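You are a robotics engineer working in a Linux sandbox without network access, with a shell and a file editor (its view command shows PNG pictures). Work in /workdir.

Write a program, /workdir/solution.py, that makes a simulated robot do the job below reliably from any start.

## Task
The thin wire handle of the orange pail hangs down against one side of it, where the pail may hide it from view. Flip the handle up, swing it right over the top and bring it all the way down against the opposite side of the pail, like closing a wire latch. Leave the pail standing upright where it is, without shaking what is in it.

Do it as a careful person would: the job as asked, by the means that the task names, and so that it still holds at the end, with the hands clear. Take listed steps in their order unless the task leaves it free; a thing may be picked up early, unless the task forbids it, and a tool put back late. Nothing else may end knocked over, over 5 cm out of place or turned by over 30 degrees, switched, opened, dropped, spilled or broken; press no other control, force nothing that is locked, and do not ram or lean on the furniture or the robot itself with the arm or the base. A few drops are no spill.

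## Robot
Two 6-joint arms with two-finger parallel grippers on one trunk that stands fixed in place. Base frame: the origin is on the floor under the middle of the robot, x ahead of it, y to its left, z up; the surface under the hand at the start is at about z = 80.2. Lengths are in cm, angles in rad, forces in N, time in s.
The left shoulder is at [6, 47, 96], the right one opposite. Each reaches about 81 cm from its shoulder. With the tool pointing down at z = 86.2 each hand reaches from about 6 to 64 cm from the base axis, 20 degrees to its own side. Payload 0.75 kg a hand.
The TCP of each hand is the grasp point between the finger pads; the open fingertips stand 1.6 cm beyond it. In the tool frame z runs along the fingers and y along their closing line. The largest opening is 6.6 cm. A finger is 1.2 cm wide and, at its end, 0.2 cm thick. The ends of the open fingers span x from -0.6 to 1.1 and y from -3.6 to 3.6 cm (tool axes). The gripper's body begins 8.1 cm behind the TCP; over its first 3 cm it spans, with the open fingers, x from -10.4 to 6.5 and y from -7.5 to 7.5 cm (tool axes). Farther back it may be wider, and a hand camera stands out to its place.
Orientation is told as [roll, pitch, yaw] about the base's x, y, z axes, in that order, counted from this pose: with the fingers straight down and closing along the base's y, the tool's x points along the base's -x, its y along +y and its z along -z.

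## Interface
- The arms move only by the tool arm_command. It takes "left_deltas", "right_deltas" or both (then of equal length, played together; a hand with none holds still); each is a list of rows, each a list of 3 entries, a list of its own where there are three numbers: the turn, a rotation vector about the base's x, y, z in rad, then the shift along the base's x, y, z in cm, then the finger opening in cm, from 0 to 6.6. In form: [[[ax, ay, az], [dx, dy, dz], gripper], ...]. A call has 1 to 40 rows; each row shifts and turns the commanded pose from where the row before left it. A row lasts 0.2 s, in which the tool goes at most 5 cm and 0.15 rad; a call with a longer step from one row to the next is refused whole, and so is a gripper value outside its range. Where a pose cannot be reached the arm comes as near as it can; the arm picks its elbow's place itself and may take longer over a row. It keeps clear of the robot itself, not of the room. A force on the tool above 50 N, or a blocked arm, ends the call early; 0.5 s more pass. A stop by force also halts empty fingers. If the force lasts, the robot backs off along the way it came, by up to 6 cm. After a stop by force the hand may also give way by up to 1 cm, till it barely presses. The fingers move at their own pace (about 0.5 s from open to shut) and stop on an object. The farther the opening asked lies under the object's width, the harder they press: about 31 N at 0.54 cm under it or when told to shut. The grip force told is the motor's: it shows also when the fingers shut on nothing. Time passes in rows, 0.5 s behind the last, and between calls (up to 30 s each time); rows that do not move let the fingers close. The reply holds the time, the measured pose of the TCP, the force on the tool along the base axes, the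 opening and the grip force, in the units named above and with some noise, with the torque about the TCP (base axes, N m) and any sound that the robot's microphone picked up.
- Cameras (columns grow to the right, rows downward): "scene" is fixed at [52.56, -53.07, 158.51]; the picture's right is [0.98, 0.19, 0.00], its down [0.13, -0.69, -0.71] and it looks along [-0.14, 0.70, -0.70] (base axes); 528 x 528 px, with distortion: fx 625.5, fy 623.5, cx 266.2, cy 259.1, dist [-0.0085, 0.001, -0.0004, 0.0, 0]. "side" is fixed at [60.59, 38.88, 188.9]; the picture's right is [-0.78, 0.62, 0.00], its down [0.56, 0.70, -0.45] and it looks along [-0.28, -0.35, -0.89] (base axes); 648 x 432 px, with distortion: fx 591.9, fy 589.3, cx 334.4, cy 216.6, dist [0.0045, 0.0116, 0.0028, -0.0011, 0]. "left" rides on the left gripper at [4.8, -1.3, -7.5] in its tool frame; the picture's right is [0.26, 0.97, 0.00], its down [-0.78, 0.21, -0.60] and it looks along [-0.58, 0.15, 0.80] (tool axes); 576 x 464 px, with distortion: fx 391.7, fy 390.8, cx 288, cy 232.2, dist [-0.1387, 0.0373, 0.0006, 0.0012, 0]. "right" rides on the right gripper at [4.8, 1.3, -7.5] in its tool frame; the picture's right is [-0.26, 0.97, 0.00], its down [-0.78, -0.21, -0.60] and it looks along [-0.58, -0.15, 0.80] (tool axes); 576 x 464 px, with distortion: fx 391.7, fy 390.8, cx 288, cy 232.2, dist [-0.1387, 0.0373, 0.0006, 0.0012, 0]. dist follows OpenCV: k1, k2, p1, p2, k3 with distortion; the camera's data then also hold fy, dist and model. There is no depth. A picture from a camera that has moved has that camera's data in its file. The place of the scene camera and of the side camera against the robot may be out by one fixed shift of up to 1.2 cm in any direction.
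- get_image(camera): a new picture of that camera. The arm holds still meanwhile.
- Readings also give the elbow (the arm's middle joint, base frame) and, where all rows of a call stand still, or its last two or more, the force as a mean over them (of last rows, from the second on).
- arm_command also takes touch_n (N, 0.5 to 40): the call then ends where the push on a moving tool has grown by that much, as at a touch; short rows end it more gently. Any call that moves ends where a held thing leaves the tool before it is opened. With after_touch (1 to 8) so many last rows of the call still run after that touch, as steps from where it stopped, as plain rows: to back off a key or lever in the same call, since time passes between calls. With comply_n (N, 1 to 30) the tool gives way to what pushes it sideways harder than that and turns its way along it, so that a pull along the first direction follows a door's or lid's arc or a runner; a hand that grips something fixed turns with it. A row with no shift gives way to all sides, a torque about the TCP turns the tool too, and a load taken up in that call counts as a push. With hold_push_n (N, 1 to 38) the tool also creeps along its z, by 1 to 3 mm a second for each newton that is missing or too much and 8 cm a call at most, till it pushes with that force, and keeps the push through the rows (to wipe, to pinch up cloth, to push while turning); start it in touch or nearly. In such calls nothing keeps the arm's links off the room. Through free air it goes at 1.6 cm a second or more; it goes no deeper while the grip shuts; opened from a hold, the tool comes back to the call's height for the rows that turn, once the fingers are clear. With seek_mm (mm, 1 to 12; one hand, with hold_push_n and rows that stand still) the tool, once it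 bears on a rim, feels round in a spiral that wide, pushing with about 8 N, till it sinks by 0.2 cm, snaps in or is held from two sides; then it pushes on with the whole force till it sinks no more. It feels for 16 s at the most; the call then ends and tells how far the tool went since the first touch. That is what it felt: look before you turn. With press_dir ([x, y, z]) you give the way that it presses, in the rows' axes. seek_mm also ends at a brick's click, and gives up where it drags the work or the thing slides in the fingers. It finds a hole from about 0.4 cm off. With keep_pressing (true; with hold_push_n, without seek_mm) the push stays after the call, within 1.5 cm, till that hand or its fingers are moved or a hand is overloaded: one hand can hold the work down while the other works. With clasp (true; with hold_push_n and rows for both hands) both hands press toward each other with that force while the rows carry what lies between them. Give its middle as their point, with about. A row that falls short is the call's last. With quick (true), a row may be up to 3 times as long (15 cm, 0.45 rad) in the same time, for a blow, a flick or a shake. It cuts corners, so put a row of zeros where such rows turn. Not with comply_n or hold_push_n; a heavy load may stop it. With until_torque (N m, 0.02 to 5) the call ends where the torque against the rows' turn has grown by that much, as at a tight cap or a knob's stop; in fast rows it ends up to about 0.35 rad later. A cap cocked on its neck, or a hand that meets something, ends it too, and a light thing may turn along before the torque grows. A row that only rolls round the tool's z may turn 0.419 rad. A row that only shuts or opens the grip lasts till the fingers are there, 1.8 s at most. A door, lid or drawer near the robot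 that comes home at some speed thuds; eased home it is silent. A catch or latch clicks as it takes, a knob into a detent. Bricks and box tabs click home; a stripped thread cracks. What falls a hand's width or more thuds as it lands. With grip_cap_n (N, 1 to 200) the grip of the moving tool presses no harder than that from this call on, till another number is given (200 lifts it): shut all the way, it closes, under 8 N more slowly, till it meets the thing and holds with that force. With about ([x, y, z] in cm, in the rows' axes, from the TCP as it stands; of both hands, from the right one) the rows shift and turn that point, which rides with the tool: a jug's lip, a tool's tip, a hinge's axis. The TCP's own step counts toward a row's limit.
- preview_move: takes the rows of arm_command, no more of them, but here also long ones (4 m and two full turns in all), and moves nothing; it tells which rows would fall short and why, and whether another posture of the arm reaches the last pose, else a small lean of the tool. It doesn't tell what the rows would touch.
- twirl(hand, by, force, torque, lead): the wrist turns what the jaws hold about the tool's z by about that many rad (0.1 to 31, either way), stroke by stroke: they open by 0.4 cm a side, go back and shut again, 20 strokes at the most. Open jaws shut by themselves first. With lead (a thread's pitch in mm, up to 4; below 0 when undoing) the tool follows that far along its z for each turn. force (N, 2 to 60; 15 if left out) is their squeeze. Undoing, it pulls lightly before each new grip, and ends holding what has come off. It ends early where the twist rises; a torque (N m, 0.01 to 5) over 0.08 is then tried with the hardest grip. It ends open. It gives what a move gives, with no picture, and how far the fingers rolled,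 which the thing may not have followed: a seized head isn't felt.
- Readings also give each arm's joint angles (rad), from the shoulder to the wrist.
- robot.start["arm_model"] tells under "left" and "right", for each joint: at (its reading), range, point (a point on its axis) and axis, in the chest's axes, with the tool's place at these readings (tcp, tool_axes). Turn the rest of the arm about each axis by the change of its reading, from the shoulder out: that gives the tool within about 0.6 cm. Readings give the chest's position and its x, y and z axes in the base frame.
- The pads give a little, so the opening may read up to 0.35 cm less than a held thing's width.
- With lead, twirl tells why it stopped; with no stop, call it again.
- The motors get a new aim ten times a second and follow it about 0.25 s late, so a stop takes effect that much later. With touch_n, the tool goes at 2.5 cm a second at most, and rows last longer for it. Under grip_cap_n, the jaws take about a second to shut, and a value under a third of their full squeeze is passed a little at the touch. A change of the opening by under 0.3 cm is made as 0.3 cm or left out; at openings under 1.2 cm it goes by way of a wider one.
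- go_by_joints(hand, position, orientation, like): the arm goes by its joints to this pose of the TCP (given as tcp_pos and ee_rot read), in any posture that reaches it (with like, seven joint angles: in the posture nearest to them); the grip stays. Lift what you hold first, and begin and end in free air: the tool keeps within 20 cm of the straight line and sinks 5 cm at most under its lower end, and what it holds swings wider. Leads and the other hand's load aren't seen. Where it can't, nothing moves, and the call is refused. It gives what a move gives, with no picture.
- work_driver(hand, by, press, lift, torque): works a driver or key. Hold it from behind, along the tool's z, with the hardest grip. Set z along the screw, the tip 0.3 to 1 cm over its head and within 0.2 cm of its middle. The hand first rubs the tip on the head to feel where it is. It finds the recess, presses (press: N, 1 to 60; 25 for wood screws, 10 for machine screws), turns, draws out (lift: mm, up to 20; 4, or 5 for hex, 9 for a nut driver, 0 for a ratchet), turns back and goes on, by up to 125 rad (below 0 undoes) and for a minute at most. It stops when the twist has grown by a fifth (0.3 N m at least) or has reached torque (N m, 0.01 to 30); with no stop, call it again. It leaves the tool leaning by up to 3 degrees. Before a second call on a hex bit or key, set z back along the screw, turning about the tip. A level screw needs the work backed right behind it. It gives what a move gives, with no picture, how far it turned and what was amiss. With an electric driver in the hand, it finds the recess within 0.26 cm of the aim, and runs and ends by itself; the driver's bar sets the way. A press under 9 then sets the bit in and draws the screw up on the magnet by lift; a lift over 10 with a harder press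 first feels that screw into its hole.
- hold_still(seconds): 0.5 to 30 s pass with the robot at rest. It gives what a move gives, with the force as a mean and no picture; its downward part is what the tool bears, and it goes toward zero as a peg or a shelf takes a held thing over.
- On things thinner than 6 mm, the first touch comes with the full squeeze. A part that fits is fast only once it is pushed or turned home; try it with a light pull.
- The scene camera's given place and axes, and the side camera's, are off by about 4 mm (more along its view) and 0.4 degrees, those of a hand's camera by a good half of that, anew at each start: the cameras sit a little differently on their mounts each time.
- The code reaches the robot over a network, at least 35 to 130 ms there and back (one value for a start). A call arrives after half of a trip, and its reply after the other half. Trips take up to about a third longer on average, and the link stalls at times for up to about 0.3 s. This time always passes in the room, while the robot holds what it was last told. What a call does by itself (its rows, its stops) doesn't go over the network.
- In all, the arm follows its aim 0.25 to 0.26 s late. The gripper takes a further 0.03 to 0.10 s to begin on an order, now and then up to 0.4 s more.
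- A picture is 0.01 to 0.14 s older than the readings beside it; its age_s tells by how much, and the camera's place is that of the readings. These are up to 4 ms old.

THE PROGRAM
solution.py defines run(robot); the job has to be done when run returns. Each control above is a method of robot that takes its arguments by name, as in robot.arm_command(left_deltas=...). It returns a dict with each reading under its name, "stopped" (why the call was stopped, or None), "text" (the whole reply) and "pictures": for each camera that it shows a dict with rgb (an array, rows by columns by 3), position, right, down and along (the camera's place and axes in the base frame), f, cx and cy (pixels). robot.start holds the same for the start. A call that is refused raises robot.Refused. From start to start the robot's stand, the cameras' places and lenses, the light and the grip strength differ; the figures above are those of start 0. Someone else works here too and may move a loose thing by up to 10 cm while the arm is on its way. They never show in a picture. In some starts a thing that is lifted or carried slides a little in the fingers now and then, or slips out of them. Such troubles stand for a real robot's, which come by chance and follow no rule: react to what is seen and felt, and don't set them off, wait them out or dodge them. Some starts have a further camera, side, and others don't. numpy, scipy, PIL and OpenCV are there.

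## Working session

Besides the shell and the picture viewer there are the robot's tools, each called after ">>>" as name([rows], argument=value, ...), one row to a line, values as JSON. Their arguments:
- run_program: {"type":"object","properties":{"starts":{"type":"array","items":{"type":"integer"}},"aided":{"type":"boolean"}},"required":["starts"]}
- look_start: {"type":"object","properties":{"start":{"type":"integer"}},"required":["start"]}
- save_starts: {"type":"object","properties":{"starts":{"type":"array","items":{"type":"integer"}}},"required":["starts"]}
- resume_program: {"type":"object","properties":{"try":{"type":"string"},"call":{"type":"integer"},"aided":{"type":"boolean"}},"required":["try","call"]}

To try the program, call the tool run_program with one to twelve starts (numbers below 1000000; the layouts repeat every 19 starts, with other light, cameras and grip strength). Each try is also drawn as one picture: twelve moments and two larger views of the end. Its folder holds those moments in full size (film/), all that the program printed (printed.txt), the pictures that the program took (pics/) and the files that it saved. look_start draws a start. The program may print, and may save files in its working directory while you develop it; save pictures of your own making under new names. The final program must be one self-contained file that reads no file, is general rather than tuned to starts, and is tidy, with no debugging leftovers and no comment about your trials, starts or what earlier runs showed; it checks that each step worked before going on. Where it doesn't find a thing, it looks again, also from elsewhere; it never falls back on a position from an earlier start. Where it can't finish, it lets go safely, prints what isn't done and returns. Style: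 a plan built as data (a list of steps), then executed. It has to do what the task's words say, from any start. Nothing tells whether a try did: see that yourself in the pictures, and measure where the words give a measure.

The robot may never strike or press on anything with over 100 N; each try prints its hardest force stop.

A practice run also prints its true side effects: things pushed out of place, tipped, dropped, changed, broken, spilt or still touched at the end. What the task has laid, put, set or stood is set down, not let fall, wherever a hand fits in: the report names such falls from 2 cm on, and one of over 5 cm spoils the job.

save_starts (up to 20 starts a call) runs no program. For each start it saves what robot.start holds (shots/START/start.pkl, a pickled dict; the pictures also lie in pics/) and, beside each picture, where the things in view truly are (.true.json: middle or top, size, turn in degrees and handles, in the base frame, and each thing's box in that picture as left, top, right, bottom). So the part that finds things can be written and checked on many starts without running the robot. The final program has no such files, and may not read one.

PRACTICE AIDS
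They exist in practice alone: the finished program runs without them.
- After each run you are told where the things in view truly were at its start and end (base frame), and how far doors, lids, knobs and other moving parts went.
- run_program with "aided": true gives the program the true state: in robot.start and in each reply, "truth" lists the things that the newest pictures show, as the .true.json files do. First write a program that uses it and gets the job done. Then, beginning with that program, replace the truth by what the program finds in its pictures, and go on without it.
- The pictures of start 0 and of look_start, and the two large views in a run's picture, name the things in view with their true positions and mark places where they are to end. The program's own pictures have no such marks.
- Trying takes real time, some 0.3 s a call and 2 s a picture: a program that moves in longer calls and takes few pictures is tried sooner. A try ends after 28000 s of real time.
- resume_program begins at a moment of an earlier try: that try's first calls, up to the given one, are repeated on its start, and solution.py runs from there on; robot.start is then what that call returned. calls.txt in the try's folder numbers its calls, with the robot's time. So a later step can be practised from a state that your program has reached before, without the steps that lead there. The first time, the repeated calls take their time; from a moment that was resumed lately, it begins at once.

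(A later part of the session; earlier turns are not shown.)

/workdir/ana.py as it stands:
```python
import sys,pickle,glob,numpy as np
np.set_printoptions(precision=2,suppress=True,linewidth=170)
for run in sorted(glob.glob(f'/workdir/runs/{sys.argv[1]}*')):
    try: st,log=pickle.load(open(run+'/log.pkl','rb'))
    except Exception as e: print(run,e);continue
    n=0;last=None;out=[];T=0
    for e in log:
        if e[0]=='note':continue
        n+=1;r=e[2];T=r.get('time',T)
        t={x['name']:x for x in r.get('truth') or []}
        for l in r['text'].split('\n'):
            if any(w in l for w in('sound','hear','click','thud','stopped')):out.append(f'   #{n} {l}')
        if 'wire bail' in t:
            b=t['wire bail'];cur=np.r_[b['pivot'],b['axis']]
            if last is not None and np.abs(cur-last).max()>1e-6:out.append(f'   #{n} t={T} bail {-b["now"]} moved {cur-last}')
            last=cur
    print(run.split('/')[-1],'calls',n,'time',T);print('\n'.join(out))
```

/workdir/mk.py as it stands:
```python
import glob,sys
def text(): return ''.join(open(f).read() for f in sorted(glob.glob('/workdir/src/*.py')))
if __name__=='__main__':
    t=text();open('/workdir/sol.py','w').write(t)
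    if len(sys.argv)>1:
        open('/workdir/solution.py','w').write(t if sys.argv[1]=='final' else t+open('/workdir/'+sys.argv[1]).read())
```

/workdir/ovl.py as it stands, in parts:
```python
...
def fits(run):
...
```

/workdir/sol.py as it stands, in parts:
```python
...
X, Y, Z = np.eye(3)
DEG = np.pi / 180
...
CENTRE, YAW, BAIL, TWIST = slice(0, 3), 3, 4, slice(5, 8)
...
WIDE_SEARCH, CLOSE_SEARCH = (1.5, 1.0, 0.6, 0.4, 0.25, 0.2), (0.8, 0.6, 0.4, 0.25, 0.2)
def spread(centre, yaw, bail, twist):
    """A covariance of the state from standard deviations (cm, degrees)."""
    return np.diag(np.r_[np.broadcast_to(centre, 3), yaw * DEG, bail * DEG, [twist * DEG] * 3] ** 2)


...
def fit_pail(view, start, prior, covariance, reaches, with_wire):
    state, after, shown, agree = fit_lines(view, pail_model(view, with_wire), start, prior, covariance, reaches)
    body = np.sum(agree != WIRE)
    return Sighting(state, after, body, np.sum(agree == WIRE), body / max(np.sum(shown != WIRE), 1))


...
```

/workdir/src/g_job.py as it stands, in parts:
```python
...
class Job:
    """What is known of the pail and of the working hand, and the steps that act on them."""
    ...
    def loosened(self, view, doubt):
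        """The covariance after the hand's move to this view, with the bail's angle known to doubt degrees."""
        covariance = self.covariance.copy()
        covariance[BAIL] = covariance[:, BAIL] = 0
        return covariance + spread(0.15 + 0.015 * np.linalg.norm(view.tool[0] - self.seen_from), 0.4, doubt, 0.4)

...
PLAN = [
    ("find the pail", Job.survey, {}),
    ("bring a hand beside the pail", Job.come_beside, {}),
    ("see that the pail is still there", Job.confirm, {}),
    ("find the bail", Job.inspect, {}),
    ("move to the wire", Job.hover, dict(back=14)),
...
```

```bash
cd /workdir && python3 ana.py 012; grep -v '^\.\.\.' runs/012_start5015/printed.txt | cut -c1-200; python3 con.py 012_start5015 | cut -c1-190
```

```text
012_start5003 calls 77 time 119.2

012_start5008 calls 76 time 119.8

012_start5011 calls 75 time 113.8

012_start5015 calls 92 time 158.2
   #30 t=47.9 bail 131.3 moved [ 0.1   0.    0.    0.01 -0.01  0.  ]
   #31 t=49.1 bail 126.0 moved [0.1  0.1  0.   0.03 0.   0.  ]
   #33 t=50.7 bail 116.8 moved [0.1  0.1  0.   0.01 0.   0.  ]
   #37 t=55.1 bail 91.3 moved [0.   0.   0.   0.01 0.   0.  ]
   #41 t=60.6 bail 68.1 moved [ 0.    0.    0.   -0.01  0.    0.  ]
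   #42 t=62.3 bail 59.7 moved [-0.1  0.   0.   0.   0.   0. ]
   #43 t=63.9 bail 51.5 moved [0.1  0.1  0.   0.01 0.   0.  ]
   #44 t=65.5 bail 41.7 moved [-0.1   0.    0.   -0.01  0.    0.  ]
   #48 t=70.6 bail 13.7 moved [0.  0.1 0.  0.  0.  0. ]
   #61 t=90.2 bail -87.9 moved [ 0.   -0.1   0.    0.01  0.    0.  ]
012_start5018 calls 77 time 115.3
   #27 t=43.6 bail 123.4 moved [ 0.1  -0.1   0.   -0.01  0.    0.  ]
012_start777007 calls 77 time 115.5

012_start777015 calls 76 time 114.1

012_start777019 calls 76 time 114.8
   #26 t=43.3 bail 132.2 moved [0.   0.   0.   0.01 0.   0.  ]
== find the pail {}
   state [ 57.45 -16.03  96.61] [0. 0. 0. 0. 0.] None
== bring a hand beside the pail {}
   state [ 57.45 -16.03  96.61] [0. 0. 0. 0. 0.] ('right', np.float64(5.0))
== see that the pail is still there {}
== find the bail {}
      reach [1.21]
== move to the wire {'back': 14}
   look#15 t=32 body 82 wire 19 share 0.76 centre [ 58.18 -16.37  97.04] d [ 0.11 -0.32 -0.2 ] yaw,bail,twist [ -7.66 139.03   0.91  -0.62  -0.72] | true [ 57.4 -15.7  96.6] -6.3 139.0
== come nearer {'back': 8}
   look#17 t=33 body 73 wire 34 share 0.70 centre [ 58.03 -16.39  97.05] d [-0.15 -0.02  0.01] yaw,bail,twist [ -7.07 139.     0.91  -0.52  -0.61] | true [ 57.4 -15.7  96.6] -6.3 139.0
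== rehearse the lift, to learn the arm's lags {'back': 5, 'ahead': 35}
   look#19 t=36 body 55 wire 33 share 0.54 centre [ 58.13 -16.48  97.11] d [ 0.1  -0.09  0.06] yaw,bail,twist [ -7.3  138.96   1.02  -0.38  -0.37] | true [ 57.4 -15.7  96.6] -6.3 139.0
== stop before the wire {'back': 4}
      reach [0.51 0.27]
   look#22 t=39 body 60 wire 31 share 0.64 centre [ 58.08 -16.39  97.04] d [-0.05  0.09 -0.07] yaw,bail,twist [ -7.3  138.99   1.01  -0.47  -0.17] | true [ 57.4 -15.7  96.6] -6.3 139.0
== take the wire between the fingers {}
   look#26 t=43 body 35 wire 31 share 0.51 centre [ 58.16 -16.31  97.04] d [0.08 0.09 0.01] yaw,bail,twist [ -7.3  139.49   0.96  -0.48  -0.11] | true [ 57.4 -15.7  96.6] -6.3 139.0
   look#29 t=46 body 28 wire 24 share 0.47 centre [ 58.16 -16.29  97.06] d [0.   0.01 0.02] yaw,bail,twist [ -7.26 139.77   0.92  -0.42  -0.08] | true [ 57.4 -15.7  96.6] -6.3 139.0
== flip the bail up {'angles': [-122, -105]}
   look#32 t=49 body 24 wire 10 share 0.38 centre [ 58.35 -16.3   97.06] d [ 0.18 -0.01 -0.  ] yaw,bail,twist [ -7.29 124.86   0.98  -0.29  -0.15] | true [ 57.6 -15.6  96.6] -4.0 126.0
   look#35 t=52 body 14 wire 9 share 0.26 centre [ 58.39 -16.31  97.1 ] d [ 0.05 -0.01  0.04] yaw,bail,twist [ -7.36 106.14   1.08  -0.35  -0.21] | true [ 57.7 -15.5  96.6] -3.4 108.3
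== swing the bail over the top {'angles': [-75, -35, 35, 80]}
   look#40 t=59 body 2 wire 7 share 0.09 centre [ 58.34 -16.29  97.1 ] d [-0.05  0.02  0.  ] yaw,bail,twist [-7.37 75.82  1.05 -0.3  -0.23] | true [ 57.7 -15.5  96.6] -2.9 75.1
   look#46 t=67 body 32 wire 6 share 0.71 centre [ 58.45 -16.03  97.2 ] d [0.11 0.27 0.1 ] yaw,bail,twist [-7.59 35.22  0.98 -0.13 -0.37] | true [ 57.6 -15.4  96.6] -3.4 34.0
   look#54 t=80 body 63 wire 3 share 0.76 centre [ 58.21 -15.93  97.18] d [-0.24  0.1  -0.03] yaw,bail,twist [ -7.83 -34.24   1.2   -0.17  -0.08] | true [ 57.6 -15.3  96.6] -3.4 -35.9
   look#60 t=88 body 44 wire 19 share 0.55 centre [ 58.32 -15.96  97.13] d [ 0.11 -0.03 -0.05] yaw,bail,twist [ -7.8  -81.59   1.23  -0.11  -0.16] | true [ 57.6 -15.3  96.6] -3.4 -81.0
== bring the bail down {'angles': [105, 124]}
   look#64 t=93 body 84 wire 13 share 0.73 centre [ 58.34 -16.05  97.14] d [ 0.02 -0.1   0.01] yaw,bail,twist [  -7.49 -106.18    1.26   -0.21   -0.05] | true [ 57.6 -15.4  96.6] -2.9 -104.9
   look#67 t=97 body 82 wire 8 share 0.83 centre [ 58.35 -16.    97.11] d [ 0.02  0.06 -0.03] yaw,bail,twist [  -7.27 -123.93    1.28   -0.33    0.07] | true [ 57.6 -15.4  96.6] -2.9 -122.8
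== lay the bail against the wall {'angles': [141]}
   look#70 t=100 body 79 wire 6 share 0.86 centre [ 58.31 -15.93  97.14] d [-0.04  0.07  0.04] yaw,bail,twist [  -7.16 -140.33    1.3    -0.38    0.1 ] | true [ 57.6 -15.4  96.6] -2.9 -138.2
Could not lay the bail against the wall: the wire is not between the fingers.
== find the pail {}
   state [ 57.71 -15.71  96.43] [  -7.16 -140.33    0.      0.      0.  ] ('right', np.float64(5.0))
== bring a hand beside the pail {}
   state [ 57.71 -15.71  96.43] [  -7.16 -140.33    0.      0.      0.  ] ('right', np.float64(0.0))
== see that the pail is still there {}
== find the bail {}
      reach [0.46]
      reach [0.45]
The bail lies against the opposite side of the pail.
012_start5015
#23 bail  139.0  | x -0.6: back  0.19 gap  0.86 | x 0.4: back -0.87 gap  0.84 | x 1.1: back -1.84 gap  0.35 
#24 bail  139.0  | x -0.6: back  0.34 gap  1.01 | x 0.4: back -0.67 gap  0.36 | x 1.1: back -1.60 gap -0.12 
#25 bail  139.0  | x -0.6: back  0.17 gap  1.04 | x 0.4: back -0.85 gap  0.69 | x 1.1: back -1.79 gap  0.22 
#27 bail  139.0  | x -0.6: back  1.73 gap  0.89 | x 0.4: back  0.67 gap  0.82 | x 1.1: back -0.33 gap  0.34 
#28 bail  139.0  | x -0.6: back  1.85 gap  1.09 | x 0.4: back  0.79 gap  0.61 | x 1.1: back -0.19 gap  0.13 
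#30 bail  131.3  | x -0.6: back  1.79 gap  0.74 | x 0.4: back  0.70 gap  0.22 | x 1.1: back -0.31 gap -0.16  MOVED [ 0.1   0.    0.    0.01 -0.01  0.  ]
#31 bail  126.0  | x -0.6: back  1.84 gap  0.44 | x 0.4: back  0.71 gap -0.01 | x 1.1: back -0.37 gap -0.35  MOVED [0.1  0.1  0.   0.03 0.   0.  ]
#33 bail  116.8  | x -0.6: back  2.13 gap  0.36 | x 0.4: back  1.10 gap  0.03 | x 1.1: back  0.15 gap -0.21  MOVED [0.1  0.1  0.   0.01 0.   0.  ]
#34 bail  108.5  | x -0.6: back  2.13 gap  0.24 | x 0.4: back  1.13 gap  0.01 | x 1.1: back  0.24 gap -0.15 
#36 bail  100.5  | x -0.6: back  2.06 gap  0.12 | x 0.4: back  1.03 gap -0.01 | x 1.1: back  0.11 gap -0.09 
#37 bail   91.3  | x -0.6: back  2.02 gap -0.01 | x 0.4: back  1.00 gap -0.03 | x 1.1: back  0.11 gap -0.02  MOVED [0.   0.   0.   0.01 0.   0.  ]
#38 bail   83.5  | x -0.6: back  2.03 gap  0.00 | x 0.4: back  1.12 gap  0.01 | x 1.1: back  0.30 gap  0.04 
#39 bail   75.1  | x -0.6: back  1.97 gap  0.00 | x 0.4: back  1.11 gap  0.07 | x 1.1: back  0.37 gap  0.15 
#41 bail   68.1  | x -0.6: back  1.85 gap  0.04 | x 0.4: back  1.05 gap  0.11 | x 1.1: back  0.39 gap  0.19  MOVED [ 0.    0.    0.   -0.01  0.    0.  ]
#42 bail   59.7  | x -0.6: back  1.67 gap  0.02 | x 0.4: back  0.95 gap  0.11 | x 1.1: back  0.35 gap  0.21  MOVED [-0.1  0.   0.   0.   0.   0. ]
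#43 bail   51.5  | x -0.6: back  1.77 gap  0.05 | x 0.4: back  1.14 gap  0.17 | x 1.1: back  0.58 gap  0.28  MOVED [0.1  0.1  0.   0.01 0.   0.  ]
#44 bail   41.7  | x -0.6: back  1.68 gap  0.05 | x 0.4: back  1.14 gap  0.18 | x 1.1: back  0.65 gap  0.31  MOVED [-0.1   0.    0.   -0.01  0.    0.  ]
#45 bail   34.1  | x -0.6: back  1.65 gap  0.08 | x 0.4: back  1.17 gap  0.22 | x 1.1: back  0.74 gap  0.34 
#47 bail   23.7  | x -0.6: back  1.45 gap  0.19 | x 0.4: back  1.05 gap  0.33 | x 1.1: back  0.68 gap  0.45 
#48 bail   13.7  | x -0.6: back  1.43 gap  0.20 | x 0.4: back  1.06 gap  0.34 | x 1.1: back  0.74 gap  0.43  MOVED [0.  0.1 0.  0.  0.  0. ]
#49 bail    5.2  | x -0.6: back  1.38 gap  0.23 | x 0.4: back  1.07 gap  0.32 | x 1.1: back  0.80 gap  0.40 
#50 bail   -4.2  | x -0.6: back  1.25 gap  0.26 | x 0.4: back  0.96 gap  0.32 | x 1.1: back  0.69 gap  0.38 
#51 bail  -16.8  | x -0.6: back  1.23 gap -0.02 | x 0.4: back  0.96 gap -0.11 | x 1.1: back  0.72 gap -0.18 
#52 bail  -27.2  | x -0.6: back  1.19 gap -0.02 | x 0.4: back  0.93 gap -0.10 | x 1.1: back  0.68 gap -0.15 
#53 bail  -35.9  | x -0.6: back  1.26 gap -0.06 | x 0.4: back  0.97 gap -0.10 | x 1.1: back  0.70 gap -0.13 
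#55 bail  -45.7  | x -0.6: back  1.24 gap -0.23 | x 0.4: back  0.94 gap -0.27 | x 1.1: back  0.67 gap -0.29 
#56 bail  -53.9  | x -0.6: back  1.39 gap -0.16 | x 0.4: back  1.10 gap -0.18 | x 1.1: back  0.82 gap -0.20 
#57 bail  -63.4  | x -0.6: back  1.32 gap -0.09 | x 0.4: back  0.96 gap -0.12 | x 1.1: back  0.64 gap -0.12 
#58 bail  -71.4  | x -0.6: back  1.44 gap -0.06 | x 0.4: back  1.07 gap -0.06 | x 1.1: back  0.73 gap -0.05 
#59 bail  -80.9  | x -0.6: back  1.34 gap  0.06 | x 0.4: back  0.90 gap  0.06 | x 1.1: back  0.50 gap  0.07 
#61 bail  -87.9  | x -0.6: back  1.42 gap  0.07 | x 0.4: back  0.96 gap  0.08 | x 1.1: back  0.55 gap  0.11  MOVED [ 0.   -0.1   0.    0.01  0.    0.  ]
#62 bail  -96.2  | x -0.6: back  1.48 gap  0.17 | x 0.4: back  0.98 gap  0.16 | x 1.1: back  0.54 gap  0.17 
#63 bail -104.9  | x -0.6: back  1.60 gap  0.30 | x 0.4: back  1.05 gap  0.26 | x 1.1: back  0.59 gap  0.25 
#65 bail -112.9  | x -0.6: back  1.60 gap  0.34 | x 0.4: back  1.01 gap  0.30 | x 1.1: back  0.51 gap  0.28 
#66 bail -122.8  | x -0.6: back  1.65 gap  0.48 | x 0.4: back  1.02 gap  0.39 | x 1.1: back  0.47 gap  0.35 
#68 bail -130.7  | x -0.6: back  1.59 gap  0.56 | x 0.4: back  0.94 gap  0.43 | x 1.1: back  0.40 gap  0.35 
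#69 bail -138.1  | x -0.6: back  1.49 gap  0.73 | x 0.4: back  0.86 gap  0.53 | x 1.1: back  0.32 gap  0.40 
#71 bail -139.0  | x -0.6: back -1.61 gap  0.67 | x 0.4: back -2.26 gap  0.46 | x 1.1: back -2.81 gap  0.33 
```

```bash
cd /workdir && cat > t17.py <<'E'
import sys,glob,numpy as np,ovl
from sol import *
from multiprocessing import Pool
np.set_printoptions(precision=1,suppress=True,linewidth=220)
def one(run):
    F=ovl.fits(run)[:16];out=[run]
    tr=[[t for t in f['truth'] if t['name']=='wire bail'][0] for f in F];ty=np.array([np.degrees(np.arctan2(t['axis'][0],-t['axis'][1])) for t in tr])
    base=None
    for yd,R in((.4,CLOSE_SEARCH),(1,CLOSE_SEARCH),(2,CLOSE_SEARCH)):
        state=F[0]['prior'].copy();cov=None;W=[];Y=[];C=[]
        for k,f in enumerate(F):
            v=f['view'];state[BAIL]=f['prior'][BAIL]
            if k==0:c=f['cov']
            else:
                c=cov.copy();c[BAIL]=c[:,BAIL]=0;c+=spread(.15+.015*np.linalg.norm(v.tool[0]-F[k-1]['view'].tool[0]),yd if k>5 else .4,np.sqrt(f['cov'][BAIL,BAIL])/DEG,.4)
            s=fit_pail(v,state,state,c,WIDE_SEARCH if k<4 or k==15 else R,True);state,cov=s.state.copy(),s.covariance
            W.append(s.wire);Y.append(state[YAW]/DEG);C.append(state[:3].copy())
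        if base is None:base=np.array(C)
        e=np.array(Y)-ty;out.append(f'   {yd:3} wire {np.array(W[5:])} yawerr {(e-e[5])[6:]} dC {np.linalg.norm(np.array(C)-base,axis=1).max():.2f}')
    return '\n'.join(out)
if __name__=='__main__':
    with Pool(2) as p:
        for o in p.imap(one,[r.split('/')[-1] for r in sorted(glob.glob('runs/012*'))]):print(o)
E
python3 t17.py
```

```text
012_start5003
   0.4 wire [28 24 25 13 27 27 12 25 31 23 21] yawerr [-0.  -0.1 -0.1 -0.3 -0.1 -0.3 -0.4 -0.5 -0.6 -0.7] dC 0.00
     1 wire [28 24 25  9 27 26 12 26 31 23 21] yawerr [-0.  -0.2  0.  -0.4 -0.1 -0.2 -0.7 -0.6 -0.8 -0.9] dC 0.11
     2 wire [28 24 26  9 29 28 12 26 31 23 22] yawerr [-0.  -0.6 -0.  -0.6 -0.1  0.2 -0.9 -0.7 -0.9 -1. ] dC 0.11
012_start5008
   0.4 wire [37 26  6  5  9 22 13 19 23 25 22] yawerr [-0.1 -0.1 -0.1  0.1  0.2  0.3  0.4  0.5  0.5  0.7] dC 0.00
     1 wire [37 27  6  5 10 23 13 19 24 25 22] yawerr [-0.2 -0.3 -0.1  0.5  0.5  0.7  1.1  1.2  0.7  1. ] dC 0.08
     2 wire [37 27  6  5 10 23 12 20 23 25 22] yawerr [-0.3 -0.6 -0.2  0.6  0.6  0.8  1.8  1.2  0.7  1.1] dC 0.11
012_start5011
   0.4 wire [27 23 23  2 12 16 21 21 29 24 21] yawerr [-0.1 -0.2 -0.2  0.3 -0.4 -0.3 -0.2 -0.4 -0.3 -0.1] dC 0.00
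     1 wire [27 23 22  4 13 16 20 20 29 24 21] yawerr [-0.2 -0.5 -0.6  0.8 -0.7 -0.4 -0.  -0.4 -0.3  0.1] dC 0.08
     2 wire [27 23 24  3 14 17 21 20 29 24 21] yawerr [-0.3 -0.8 -0.9  1.1 -0.7 -0.4  0.5 -0.4 -0.2  0.2] dC 0.09
012_start5015
   0.4 wire [24 10  9  7  6  3 19 13  8  6] yawerr [-2.4 -3.  -3.6 -3.2 -3.5 -3.4 -3.7 -3.5 -3.4] dC 0.00
     1 wire [24 12  9  6  5  3 18 12 27 24] yawerr [-2.  -2.9 -3.5 -3.4 -4.1 -4.  -3.4 -1.  -0.5] dC 0.07
     2 wire [24 21 10  6  6 13 20 21 28 24] yawerr [-0.6 -2.5 -3.3 -3.1 -0.6 -0.5 -0.2 -0.2 -0. ] dC 0.05
012_start5018
   0.4 wire [26 22  9 12 30 17 12 23 29 22 23] yawerr [ 0.5  0.5  0.4 -0.2  0.  -0.2 -0.4 -0.4 -0.5 -0.6] dC 0.00
     1 wire [26 24 11 12 29 17 12 23 29 22 23] yawerr [ 0.2  0.2  0.3 -0.8 -0.1 -0.2 -0.9 -0.6 -0.8 -0.9] dC 0.07
     2 wire [26 23 12 15 27 17  9 23 30 21 23] yawerr [ 0.1 -0.8 -0.6 -1.5  0.2  0.2 -1.2 -0.4 -0.6 -0.8] dC 0.36
012_start777007
   0.4 wire [26 23 16 17 24 21 15 23 29 24 22] yawerr [ 0.1  0.   0.1 -0.3 -0.  -0.2 -0.5 -0.5 -0.6 -0.8] dC 0.00
     1 wire [26 23 18 16 27 21 16 24 29 23 22] yawerr [ 0.1 -0.2  0.3 -0.5  0.  -0.2 -1.1 -0.8 -0.9 -1. ] dC 0.06
     2 wire [26 23 21 16 26 21 14 22 29 23 22] yawerr [ 0.2 -0.9  0.5 -0.6  0.  -0.1 -1.6 -0.9 -1.1 -1.1] dC 0.08
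012_start777015
   0.4 wire [27 24 17 15 31 26 18 26 33 22 23] yawerr [ 0.   0.1  0.3 -0.5  0.1  0.2 -0.   0.   0.  -0.1] dC 0.00
     1 wire [27 24 18 14 31 26 18 25 33 22 23] yawerr [ 0.   0.2  1.  -1.  -0.1  0.1 -0.6 -0.3 -0.3 -0.4] dC 0.13
     2 wire [27 18 16 15 31 27 18 25 33 22 23] yawerr [ 1.6  1.4  2.5 -1.  -0.   0.6 -0.8 -0.3 -0.3 -0.4] dC 0.12
012_start777019
   0.4 wire [27 25 16  4 15 16 15 19 25 25 23] yawerr [-0.8 -0.8 -0.8 -0.2 -1.  -1.  -1.  -1.2 -1.1 -0.8] dC 0.00
     1 wire [27 24 16  5 15 17 15 19 25 25 23] yawerr [-1.  -1.  -1.   0.3 -1.2 -1.  -1.  -1.2 -1.1 -0.6] dC 0.10
     2 wire [27 25 15  5 15 18 15 19 25 25 23] yawerr [-1.1 -1.1 -1.3  0.7 -1.2 -0.8 -0.7 -1.1 -1.  -0.5] dC 0.19
```

```bash
cd /workdir && sed -i 's/self.seen_from), 0.4, doubt, 0.4)/self.seen_from), 1.5, doubt, 0.4)/' src/g_job.py && python3 - <<'E'
open('dbg_inj.py','w').write(open('dbg.py').read()+'''
_CASES={-8.7:'empty',-18.5:'lost_after_top',9.4:'lost_before_top',7.2:'moved_after_survey',14.5:'moved_after_confirm',8.9:'moved_after_inspect',11.3:'blind',-13.0:'yaw',-0.9:'moved_small',-16.9:'blind2',8.1:'moved_late'}
_used=set();_extra=[0.]
def _case():
    y=[t for t in _rec.start['truth'] if t['name']=='wire bail'][0]['pivot'][1]
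    return _CASES[min(_CASES,key=lambda k:abs(k-y))]
def _once(c):
    if _case()==c and c not in _used:_used.add(c);print('INJECT',c);return True
_place=Job.place
def _p(self,angle,back,*a,**k):
    if back==0 and _once('empty'):_extra[0]=2.
    if back==0 and angle<-30*DEG and _once('lost_after_top'):_extra[0]=2.
    if back==0 and angle<70*DEG and _once('lost_before_top'):_extra[0]=2.
    if back>2.5:_extra[0]=0.
    _place(self,angle,back+_extra[0],*a,**k)
Job.place=_p
_search=Job.search
def _s(self,cameras):
    if _case().startswith('blind'):cameras=[c for c in cameras if c in self.arms]
    r=_search(self,cameras);print('   search',cameras,r,[a.tool[0] for a in self.arms.values()]);return r
Job.search=_s
def _hook(name,f):
    def g(job,**k):
        if name=='find the pail' and _once('yaw'):job.state[YAW]=-28*DEG
        f(job,**k)
        if name=='find the pail' and _once('moved_after_survey'):job.state[:2]+=[-5,-8]
        if name.startswith('see that') and _once('moved_after_confirm'):job.state[:2]+=[-5,-2]
        if name=='find the bail' and _once('moved_after_inspect'):job.state[:2]+=[5,-7]
        if name=='find the bail' and _once('moved_small'):job.state[:2]+=[2,1.5]
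        if name=='come nearer' and _once('moved_late'):job.state[:2]+=[-1.5,-2.5]
    return g
PLAN[:]=[(n,_hook(n,f),a) for n,f,a in PLAN]
''')
E
python3 mk.py dbg_inj.py
```

```text
(no output)
```

>>> run_program(starts=[0,1,2,3,4,5], aided=true)

```text
start 0: the program ran to its end; ended at 185 s after 116 calls; force stops 0; side effects: none; picture: runs/013_start0/film.png
truly, at the start (base frame, cm): wire bail middle [62.0, -9.1, 90.6], turned to -139.0 degrees (shut 139.0, open 0.0); vice jaw middle [31.7, 75.7, 87.2], slid to 0.0 (shut 0.0, open 8.0); vice screw bar middle [24.2, 76.4, 84.8], turned to 0.0 degrees (shut 0.0, open 200.0)
truly, at the end (base frame, cm): wire bail middle [51.3, -8.2, 90.6], turned to 139.0 degrees (shut 139.0, open 0.0); vice jaw middle [31.7, 75.7, 87.2], slid to 0.0 (shut 0.0, open 8.0); vice screw bar middle [24.2, 76.4, 84.8], turned to 0.0 degrees (shut 0.0, open 200.0)
truly, parts that move: wire bail turns from 139 (shut) to 0 (open) degrees: -139 at the start, -139 to 139 on the way, 139 at the end; vice jaw slides from 0 (shut) to 80 (open) mm: 0 at the start, 0 to 0 on the way, 0 at the end; vice screw bar turns from 0 (shut) to 200 (open) degrees: 0 at the start, 0 to 0 on the way, 0 at the end
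45] | true [56.7 -8.7 96.7] -5.1 -78.4
== bring the bail down {'angles': [105, 124]}
   look#101 t=158 body 84 wire 18 share 0.72 centre [56.68 -9.   96.44] d [ 0.03  0.09 -0.1 ] yaw,bail,twist [  -4.42 -104.98   -0.78    0.99   -2.23] | true [56.7 -8.7 96.7] -4.6 -104.7
   look#104 t=161 body 90 wire 28 share 0.86 centre [56.7  -8.96 96.44] d [0.02 0.05 0.01] yaw,bail,twist [  -4.39 -125.7    -0.86    0.89   -2.26] | true [56.7 -8.7 96.7] -4.6 -125.6
== lay the bail against the wall {'angles': [141]}
   look#107 t=164 body 84 wire 26 share 0.84 centre [56.74 -8.99 96.49] d [ 0.04 -0.03  0.04] yaw,bail,twist [  -4.45 -139.01   -0.77    0.69   -2.29] | true [56.7 -8.7 96.7] -4.6 -139.0
== draw the fingers out {}
   look#110 t=168 body 98 wire 23 share 0.78 centre [56.72 -8.94 96.47] d [-0.02  0.05 -0.01] yaw,bail,twist [  -4.39 -138.9    -0.75    0.57   -2.13] | true [56.7 -8.7 96.7] -4.6 -139.0
      reach [0.56]
      reach [0.85]
The bail lies against the opposite side of the pail.
.........................................................................................................................................................................................................................................................................................................................................................................................................................................................................................................................................................................................................................................................................................................................................................................................................................................................................................................................................................................................................................................................................................................................................................................................................................................................................................................................................................................................................................................................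...................................................................................................

start 1: the program ran to its end; ended at 145 s after 86 calls; force stops 0; side effects: none; picture: runs/013_start1/film.png
truly, at the start (base frame, cm): wire bail middle [64.7, -19.1, 90.7], turned to -139.0 degrees (shut 139.0, open 0.0); vice jaw middle [37.6, 66.8, 87.4], slid to 0.0 (shut 0.0, open 8.0); vice screw bar middle [30.1, 67.7, 85.0], turned to 0.0 degrees (shut 0.0, open 200.0)
truly, at the end (base frame, cm): wire bail middle [54.1, -17.8, 90.7], turned to 139.0 degrees (shut 139.0, open 0.0); vice jaw middle [37.6, 66.8, 87.4], slid to 0.0 (shut 0.0, open 8.0); vice screw bar middle [30.1, 67.7, 85.0], turned to 0.0 degrees (shut 0.0, open 200.0)
truly, parts that move: wire bail turns from 139 (shut) to 0 (open) degrees: -139 at the start, -139 to 139 on the way, 139 at the end; vice jaw slides from 0 (shut) to 80 (open) mm: 0 at the start, 0 to 0 on the way, 0 at the end; vice screw bar turns from 0 (shut) to 200 (open) degrees: 0 at the start, 0 to 0 on the way, 0 at the end
 [-0.01 -0.04 -0.05] yaw,bail,twist [  -6.55 -104.68   -1.57   -3.75    0.95] | true [ 59.4 -18.5  96.9] -6.9 -139.0
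   look#63 t=90 body 115 wire 4 share 0.88 centre [ 59.09 -18.15  96.67] d [-0.06 -0.04  0.  ] yaw,bail,twist [  -6.68 -125.3    -1.24   -3.88    0.93] | true [ 59.4 -18.5  96.9] -6.9 -139.0
Could not bring the bail down: the wire is not between the fingers.
== find the pail {}
   search ['scene', 'side'] [ 58.94 -19.2   96.93] [array([ 30.04,  46.94, 115.74]), array([ 29.75, -29.16, 121.36])]
   state [ 58.94 -19.2   96.93] [  -6.68 -125.3     0.      0.      0.  ] ('right', np.float64(5.0))
== bring a hand beside the pail {}
   state [ 58.94 -19.2   96.93] [  -6.68 -125.3     0.      0.      0.  ] ('right', np.float64(0.0))
== see that the pail is still there {}
   search ['scene', 'side'] [ 58.94 -19.2   96.91] [array([ 30.04,  46.94, 115.74]), array([ 54.78, -45.24, 107.85])]
== find the bail {}
      reach [0.8]
The bail lies against the opposite side of the pail.
............................................................................................................................................................................................................................................................................................................................................................................................................................................................................................................................................................................................................................................................................................................................................................................................................................................................................................................................................................................................................................................................................................................................................................................................................................................................................................................................................................................................................................................................................................................................................................

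start 2: the program ran to its end; ended at 221 s after 148 calls; force stops 0; side effects: none; picture: runs/013_start2/film.png
truly, at the start (base frame, cm): wire bail middle [60.1, 9.8, 91.0], turned to -139.0 degrees (shut 139.0, open 0.0)
truly, at the end (base frame, cm): wire bail middle [49.4, 8.9, 91.0], turned to 139.0 degrees (shut 139.0, open 0.0)
truly, parts that move: wire bail turns from 139 (shut) to 0 (open) degrees: -139 at the start, -139 to 139 on the way, 139 at the end
il,twist [  5.15 -80.26  -2.3   -1.16  -1.16] | true [54.7  9.4 97.2] 4.6 -80.8
== bring the bail down {'angles': [105, 124]}
   look#133 t=194 body 67 wire 24 share 0.59 centre [55.55  9.78 98.18] d [0.05 0.07 0.01] yaw,bail,twist [   3.88 -105.82   -2.56   -1.18   -1.14] | true [54.7  9.4 97.2] 4.6 -105.7
   look#136 t=198 body 69 wire 30 share 0.68 centre [55.51  9.75 98.17] d [-0.04 -0.03 -0.02] yaw,bail,twist [   4.55 -125.95   -2.59   -1.02   -1.13] | true [54.7  9.4 97.2] 4.6 -125.8
== lay the bail against the wall {'angles': [141]}
   look#139 t=200 body 55 wire 22 share 0.61 centre [55.46  9.67 98.1 ] d [-0.05 -0.08 -0.06] yaw,bail,twist [   4.28 -138.82   -2.6    -0.99   -1.12] | true [54.7  9.4 97.2] 4.6 -139.0
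== draw the fingers out {}
   look#142 t=204 body 101 wire 22 share 0.81 centre [55.46  9.67 98.09] d [ 0.    0.   -0.02] yaw,bail,twist [   4.06 -138.86   -2.56   -1.2    -1.1 ] | true [54.7  9.4 97.2] 4.6 -139.0
The bail lies against the opposite side of the pail.
............................................................................................................................................................................................................................................................................................................................................................................................................................................................................................................................................................................................................................................................................................................................................................................................................................................................................................................................................................................................................................................................................................................................................................................................................................................................................................................................................................................................................................................................................................................................................................

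start 3: the program ran to its end; ended at 131 s after 84 calls; force stops 0; side effects: none; picture: runs/013_start3/film.png
truly, at the start (base frame, cm): wire bail middle [58.4, 7.2, 89.5], turned to -139.0 degrees (shut 139.0, open 0.0); paint pail middle [53.0, 7.2, 88.6], turned -90.0 degrees
truly, at the end (base frame, cm): wire bail middle [47.7, 7.2, 89.5], turned to 139.0 degrees (shut 139.0, open 0.0); paint pail middle [53.0, 7.2, 88.6], turned -90.0 degrees
truly, parts that move: wire bail turns from 139 (shut) to 0 (open) degrees: -139 at the start, -139 to 139 on the way, 139 at the end
79.83   0.71   1.4   -0.06] | true [53.   7.2 95.6] 0.0 -79.6
== bring the bail down {'angles': [105, 124]}
   look#69 t=104 body 72 wire 31 share 0.61 centre [52.71  6.96 95.4 ] d [-0.07  0.04 -0.03] yaw,bail,twist [  -0.59 -105.69    0.79    1.42   -0.1 ] | true [53.   7.2 95.6] 0.0 -105.3
   look#72 t=107 body 71 wire 36 share 0.67 centre [52.69  7.   95.41] d [-0.01  0.04  0.01] yaw,bail,twist [  -0.38 -125.82    0.99    1.25   -0.12] | true [53.   7.2 95.6] 0.0 -125.5
== lay the bail against the wall {'angles': [141]}
   look#75 t=110 body 71 wire 26 share 0.68 centre [52.76  7.01 95.35] d [ 0.07  0.01 -0.06] yaw,bail,twist [  -0.42 -139.06    1.11    1.18   -0.06] | true [53.   7.2 95.6] 0.0 -139.0
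== draw the fingers out {}
   look#78 t=115 body 103 wire 24 share 0.75 centre [52.78  6.97 95.4 ] d [ 0.02 -0.04  0.05] yaw,bail,twist [  -0.8  -138.82    1.15    1.24    0.13] | true [53.   7.2 95.6] 0.0 -139.0
      reach [0.54]
The bail lies against the opposite side of the pail.
............................................................................................................................................................................................................................................................................................................................................................................................................................................................................................................................................................................................................................................................................................................................................................................................................................................................................................................................................................................................................................................................................................................................................................................................................................................................................................................................................................................................................................................................................................................................................................

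start 4: the program ran to its end; ended at 147 s after 90 calls; force stops 0; side effects: none; picture: runs/013_start4/film.png
truly, at the start (base frame, cm): wire bail middle [62.4, 15.2, 90.4], turned to -139.0 degrees (shut 139.0, open 0.0); paint pail middle [57.1, 14.5, 89.6], turned -83.0 degrees
truly, at the end (base frame, cm): wire bail middle [51.8, 13.9, 90.4], turned to 139.0 degrees (shut 139.0, open 0.0); paint pail middle [57.1, 14.5, 89.6], turned -83.0 degrees
truly, parts that move: wire bail turns from 139 (shut) to 0 (open) degrees: -139 at the start, -139 to 139 on the way, 139 at the end
ail,twist [  8.21 -79.03  -3.06  -3.2    1.74] | true [57.1 14.5 96.5] 6.9 -78.6
== bring the bail down {'angles': [105, 124]}
   look#75 t=120 body 69 wire 21 share 0.60 centre [58.85 16.12 97.73] d [ 0.13 -0.03 -0.06] yaw,bail,twist [   7.91 -105.81   -2.95   -3.15    1.79] | true [57.1 14.5 96.5] 6.9 -105.5
   look#78 t=124 body 70 wire 29 share 0.69 centre [58.83 16.   97.74] d [-0.01 -0.12  0.01] yaw,bail,twist [   8.   -125.63   -3.06   -3.08    1.82] | true [57.1 14.5 96.5] 6.9 -125.5
== lay the bail against the wall {'angles': [141]}
   look#81 t=126 body 59 wire 23 share 0.66 centre [58.76 15.89 97.73] d [-0.08 -0.11 -0.01] yaw,bail,twist [   7.78 -139.01   -3.13   -3.11    1.84] | true [57.1 14.5 96.5] 6.9 -139.0
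== draw the fingers out {}
   look#84 t=130 body 103 wire 23 share 0.82 centre [58.75 15.82 97.82] d [-0.   -0.07  0.09] yaw,bail,twist [   7.83 -139.17   -3.2    -3.68    1.84] | true [57.1 14.5 96.5] 6.9 -139.0
The bail lies against the opposite side of the pail.
............................................................................................................................................................................................................................................................................................................................................................................................................................................................................................................................................................................................................................................................................................................................................................................................................................................................................................................................................................................................................................................................................................................................................................................................................................................................................................................................................................................................................................................................................................................................................................

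start 5: the program ran to its end; ended at 155 s after 95 calls; force stops 0; side effects: none; picture: runs/013_start5/film.png
truly, at the start (base frame, cm): wire bail middle [57.4, 8.7, 89.7], turned to -139.0 degrees (shut 139.0, open 0.0); paint pail middle [52.1, 8.9, 88.8], turned -92.0 degrees
truly, at the end (base frame, cm): wire bail middle [46.7, 9.0, 89.7], turned to 139.0 degrees (shut 139.0, open 0.0); paint pail middle [52.1, 8.9, 88.8], turned -92.0 degrees
truly, parts that move: wire bail turns from 139 (shut) to 0 (open) degrees: -139 at the start, -139 to 139 on the way, 139 at the end
wist [ -2.64 -80.47   4.2    0.66  -2.64] | true [52.1  8.9 95.8] -1.7 -80.6
== bring the bail down {'angles': [105, 124]}
   look#80 t=129 body 72 wire 28 share 0.64 centre [50.27  7.84 94.66] d [-0.13  0.12  0.12] yaw,bail,twist [  -4.05 -106.16    4.07    0.63   -2.67] | true [52.1  8.9 95.8] -1.7 -105.9
   look#83 t=132 body 68 wire 32 share 0.74 centre [50.35  7.98 94.62] d [ 0.08  0.14 -0.04] yaw,bail,twist [  -3.3  -125.91    4.16    0.53   -2.64] | true [52.1  8.9 95.8] -1.7 -125.8
== lay the bail against the wall {'angles': [141]}
   look#86 t=135 body 59 wire 22 share 0.66 centre [50.46  8.11 94.56] d [ 0.11  0.13 -0.06] yaw,bail,twist [  -3.06 -138.98    4.3     0.32   -2.69] | true [52.1  8.9 95.8] -1.7 -139.0
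== draw the fingers out {}
   look#89 t=139 body 101 wire 22 share 0.81 centre [50.47  8.02 94.67] d [ 0.02 -0.09  0.1 ] yaw,bail,twist [  -3.31 -138.89    4.13    0.85   -2.43] | true [52.1  8.9 95.8] -1.7 -139.0
The bail lies against the opposite side of the pail.
............................................................................................................................................................................................................................................................................................................................................................................................................................................................................................................................................................................................................................................................................................................................................................................................................................................................................................................................................................................................................................................................................................................................................................................................................................................................................................................................................................................................................................................................................................................................................................
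```

```bash
cd /workdir && python3 ana.py 013; for s in 0 1 2 3 4 5; do echo "---- $s"; awk '/INJECT/{p=1} p{print} /Could not/{if(p)exit}' runs/013_start$s/printed.txt | grep -v '^\.\.\.' | cut -c1-190|head -24; grep Could runs/013_start$s/printed.txt; done
```

```text
013_start0 calls 116 time 185.0
   #77 t=123.9 bail 72.0 moved [ 0.    0.    0.   -0.01  0.    0.  ]
   #78 t=125.2 bail 68.8 moved [0.   0.   0.   0.01 0.   0.  ]
   #81 t=130.0 bail 44.1 moved [ 0.    0.    0.   -0.01  0.    0.  ]
   #99 t=155.9 bail -94.5 moved [0.   0.   0.   0.01 0.   0.  ]
013_start1 calls 86 time 144.5

013_start2 calls 148 time 221.0

013_start3 calls 84 time 131.2

013_start4 calls 90 time 147.0

013_start5 calls 95 time 155.2

---- 0
INJECT empty
   look#25 t=43 body 37 wire 27 share 0.59 centre [56.7  -9.31 96.6 ] d [-0.   -0.02  0.05] yaw,bail,twist [ -4.87 138.99  -0.84   1.02  -2.68] | true [56.7 -8.7 96.7] -4.6 139.0
== flip the bail up {'angles': [-122, -105]}
   look#28 t=45 body 33 wire 2 share 0.49 centre [56.69 -9.25 96.55] d [-0.01  0.06 -0.05] yaw,bail,twist [ -4.73 121.25  -0.81   1.12  -2.82] | true [56.7 -8.7 96.7] -4.6 139.0
   look#31 t=48 body 36 wire 3 share 0.64 centre [56.71 -9.23 96.7 ] d [0.03 0.02 0.15] yaw,bail,twist [ -4.78 106.57  -0.75   1.    -2.9 ] | true [56.7 -8.7 96.7] -4.6 139.0
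Could not flip the bail up: the wire is not between the fingers.
Could not flip the bail up: the wire is not between the fingers.
---- 1
INJECT lost_after_top
   look#50 t=74 body 78 wire 2 share 0.90 centre [ 59.13 -18.14  96.67] d [ 0.02 -0.02  0.01] yaw,bail,twist [ -6.47 -34.37  -2.1   -3.96   0.83] | true [ 59.4 -18.5  96.9] -6.9 -139.0
   look#56 t=82 body 50 wire 6 share 0.56 centre [ 59.15 -18.07  96.72] d [0.02 0.07 0.05] yaw,bail,twist [ -6.48 -79.69  -1.95  -3.94   1.  ] | true [ 59.4 -18.5  96.9] -6.9 -139.0
== bring the bail down {'angles': [105, 124]}
   look#60 t=87 body 97 wire 2 share 0.80 centre [ 59.14 -18.1   96.67] d [-0.01 -0.04 -0.05] yaw,bail,twist [  -6.55 -104.68   -1.57   -3.75    0.95] | true [ 59.4 -18.5  96.9] -6.9 -139.0
   look#63 t=90 body 115 wire 4 share 0.88 centre [ 59.09 -18.15  96.67] d [-0.06 -0.04  0.  ] yaw,bail,twist [  -6.68 -125.3    -1.24   -3.88    0.93] | true [ 59.4 -18.5  96.9] -6.9 -139.0
Could not bring the bail down: the wire is not between the fingers.
Could not bring the bail down: the wire is not between the fingers.
---- 2
INJECT lost_before_top
   look#42 t=61 body 38 wire 1 share 0.73 centre [55.42  9.8  98.06] d [ 0.09  0.11 -0.07] yaw,bail,twist [ 6.2  33.71 -1.65 -1.39 -1.04] | true [54.7  9.4 97.2] 4.6 139.0
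   look#50 t=74 body 79 wire 1 share 0.94 centre [55.31  9.68 98.11] d [-0.12 -0.12  0.05] yaw,bail,twist [  6.72 -35.49  -2.19  -1.25  -1.39] | true [54.7  9.4 97.2] 4.6 139.0
      reach [0.7  0.29]
   look#57 t=83 body 52 wire 13 share 0.61 centre [55.59  9.72 98.17] d [0.28 0.04 0.06] yaw,bail,twist [  6.57 -80.14  -2.41  -1.25  -1.24] | true [54.7  9.4 97.2] 4.6 139.0
== bring the bail down {'angles': [105, 124]}
   look#61 t=87 body 83 wire 3 share 0.70 centre [55.63  9.74 98.17] d [0.04 0.02 0.  ] yaw,bail,twist [   6.85 -103.93   -2.44   -1.13   -1.2 ] | true [54.7  9.4 97.2] 4.6 139.0
   look#64 t=91 body 92 wire 0 share 0.72 centre [55.63  9.76 98.17] d [-0.    0.03 -0.  ] yaw,bail,twist [   6.91 -124.     -2.5    -1.17   -1.2 ] | true [54.7  9.4 97.2] 4.6 139.0
Could not bring the bail down: the wire is not between the fingers.
Could not bring the bail down: the wire is not between the fingers.
---- 3
INJECT moved_after_survey
== bring a hand beside the pail {}
   state [48.28 -0.2  95.57] [0. 0. 0. 0. 0.] ('right', np.float64(0.0))
== see that the pail is still there {}
   search ['scene', 'side'] [53.27  7.78 95.62] [array([ 28.82,  20.7 , 119.72]), array([ 47.21, -26.69, 106.89])]
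Could not see that the pail is still there: the pail has been moved.
Could not see that the pail is still there: the pail has been moved.
---- 4
INJECT moved_after_confirm
== find the bail {}
      reach [0.84]
Could not find the bail: the pail is not where it was.
Could not find the bail: the pail is not where it was.
---- 5
INJECT moved_after_inspect
== move to the wire {'back': 14}
      reach [0.66]
   look#15 t=32 body 30 wire 2 share 0.26 centre [55.6   0.52 94.68] d [ 0.06 -0.02  0.08] yaw,bail,twist [ -4.51 138.99   3.57   2.07  -1.67] | true [52.1  8.9 95.8] -1.7 139.0
Could not move to the wire: the pail is not where it was.
Could not move to the wire: the pail is not where it was.
```

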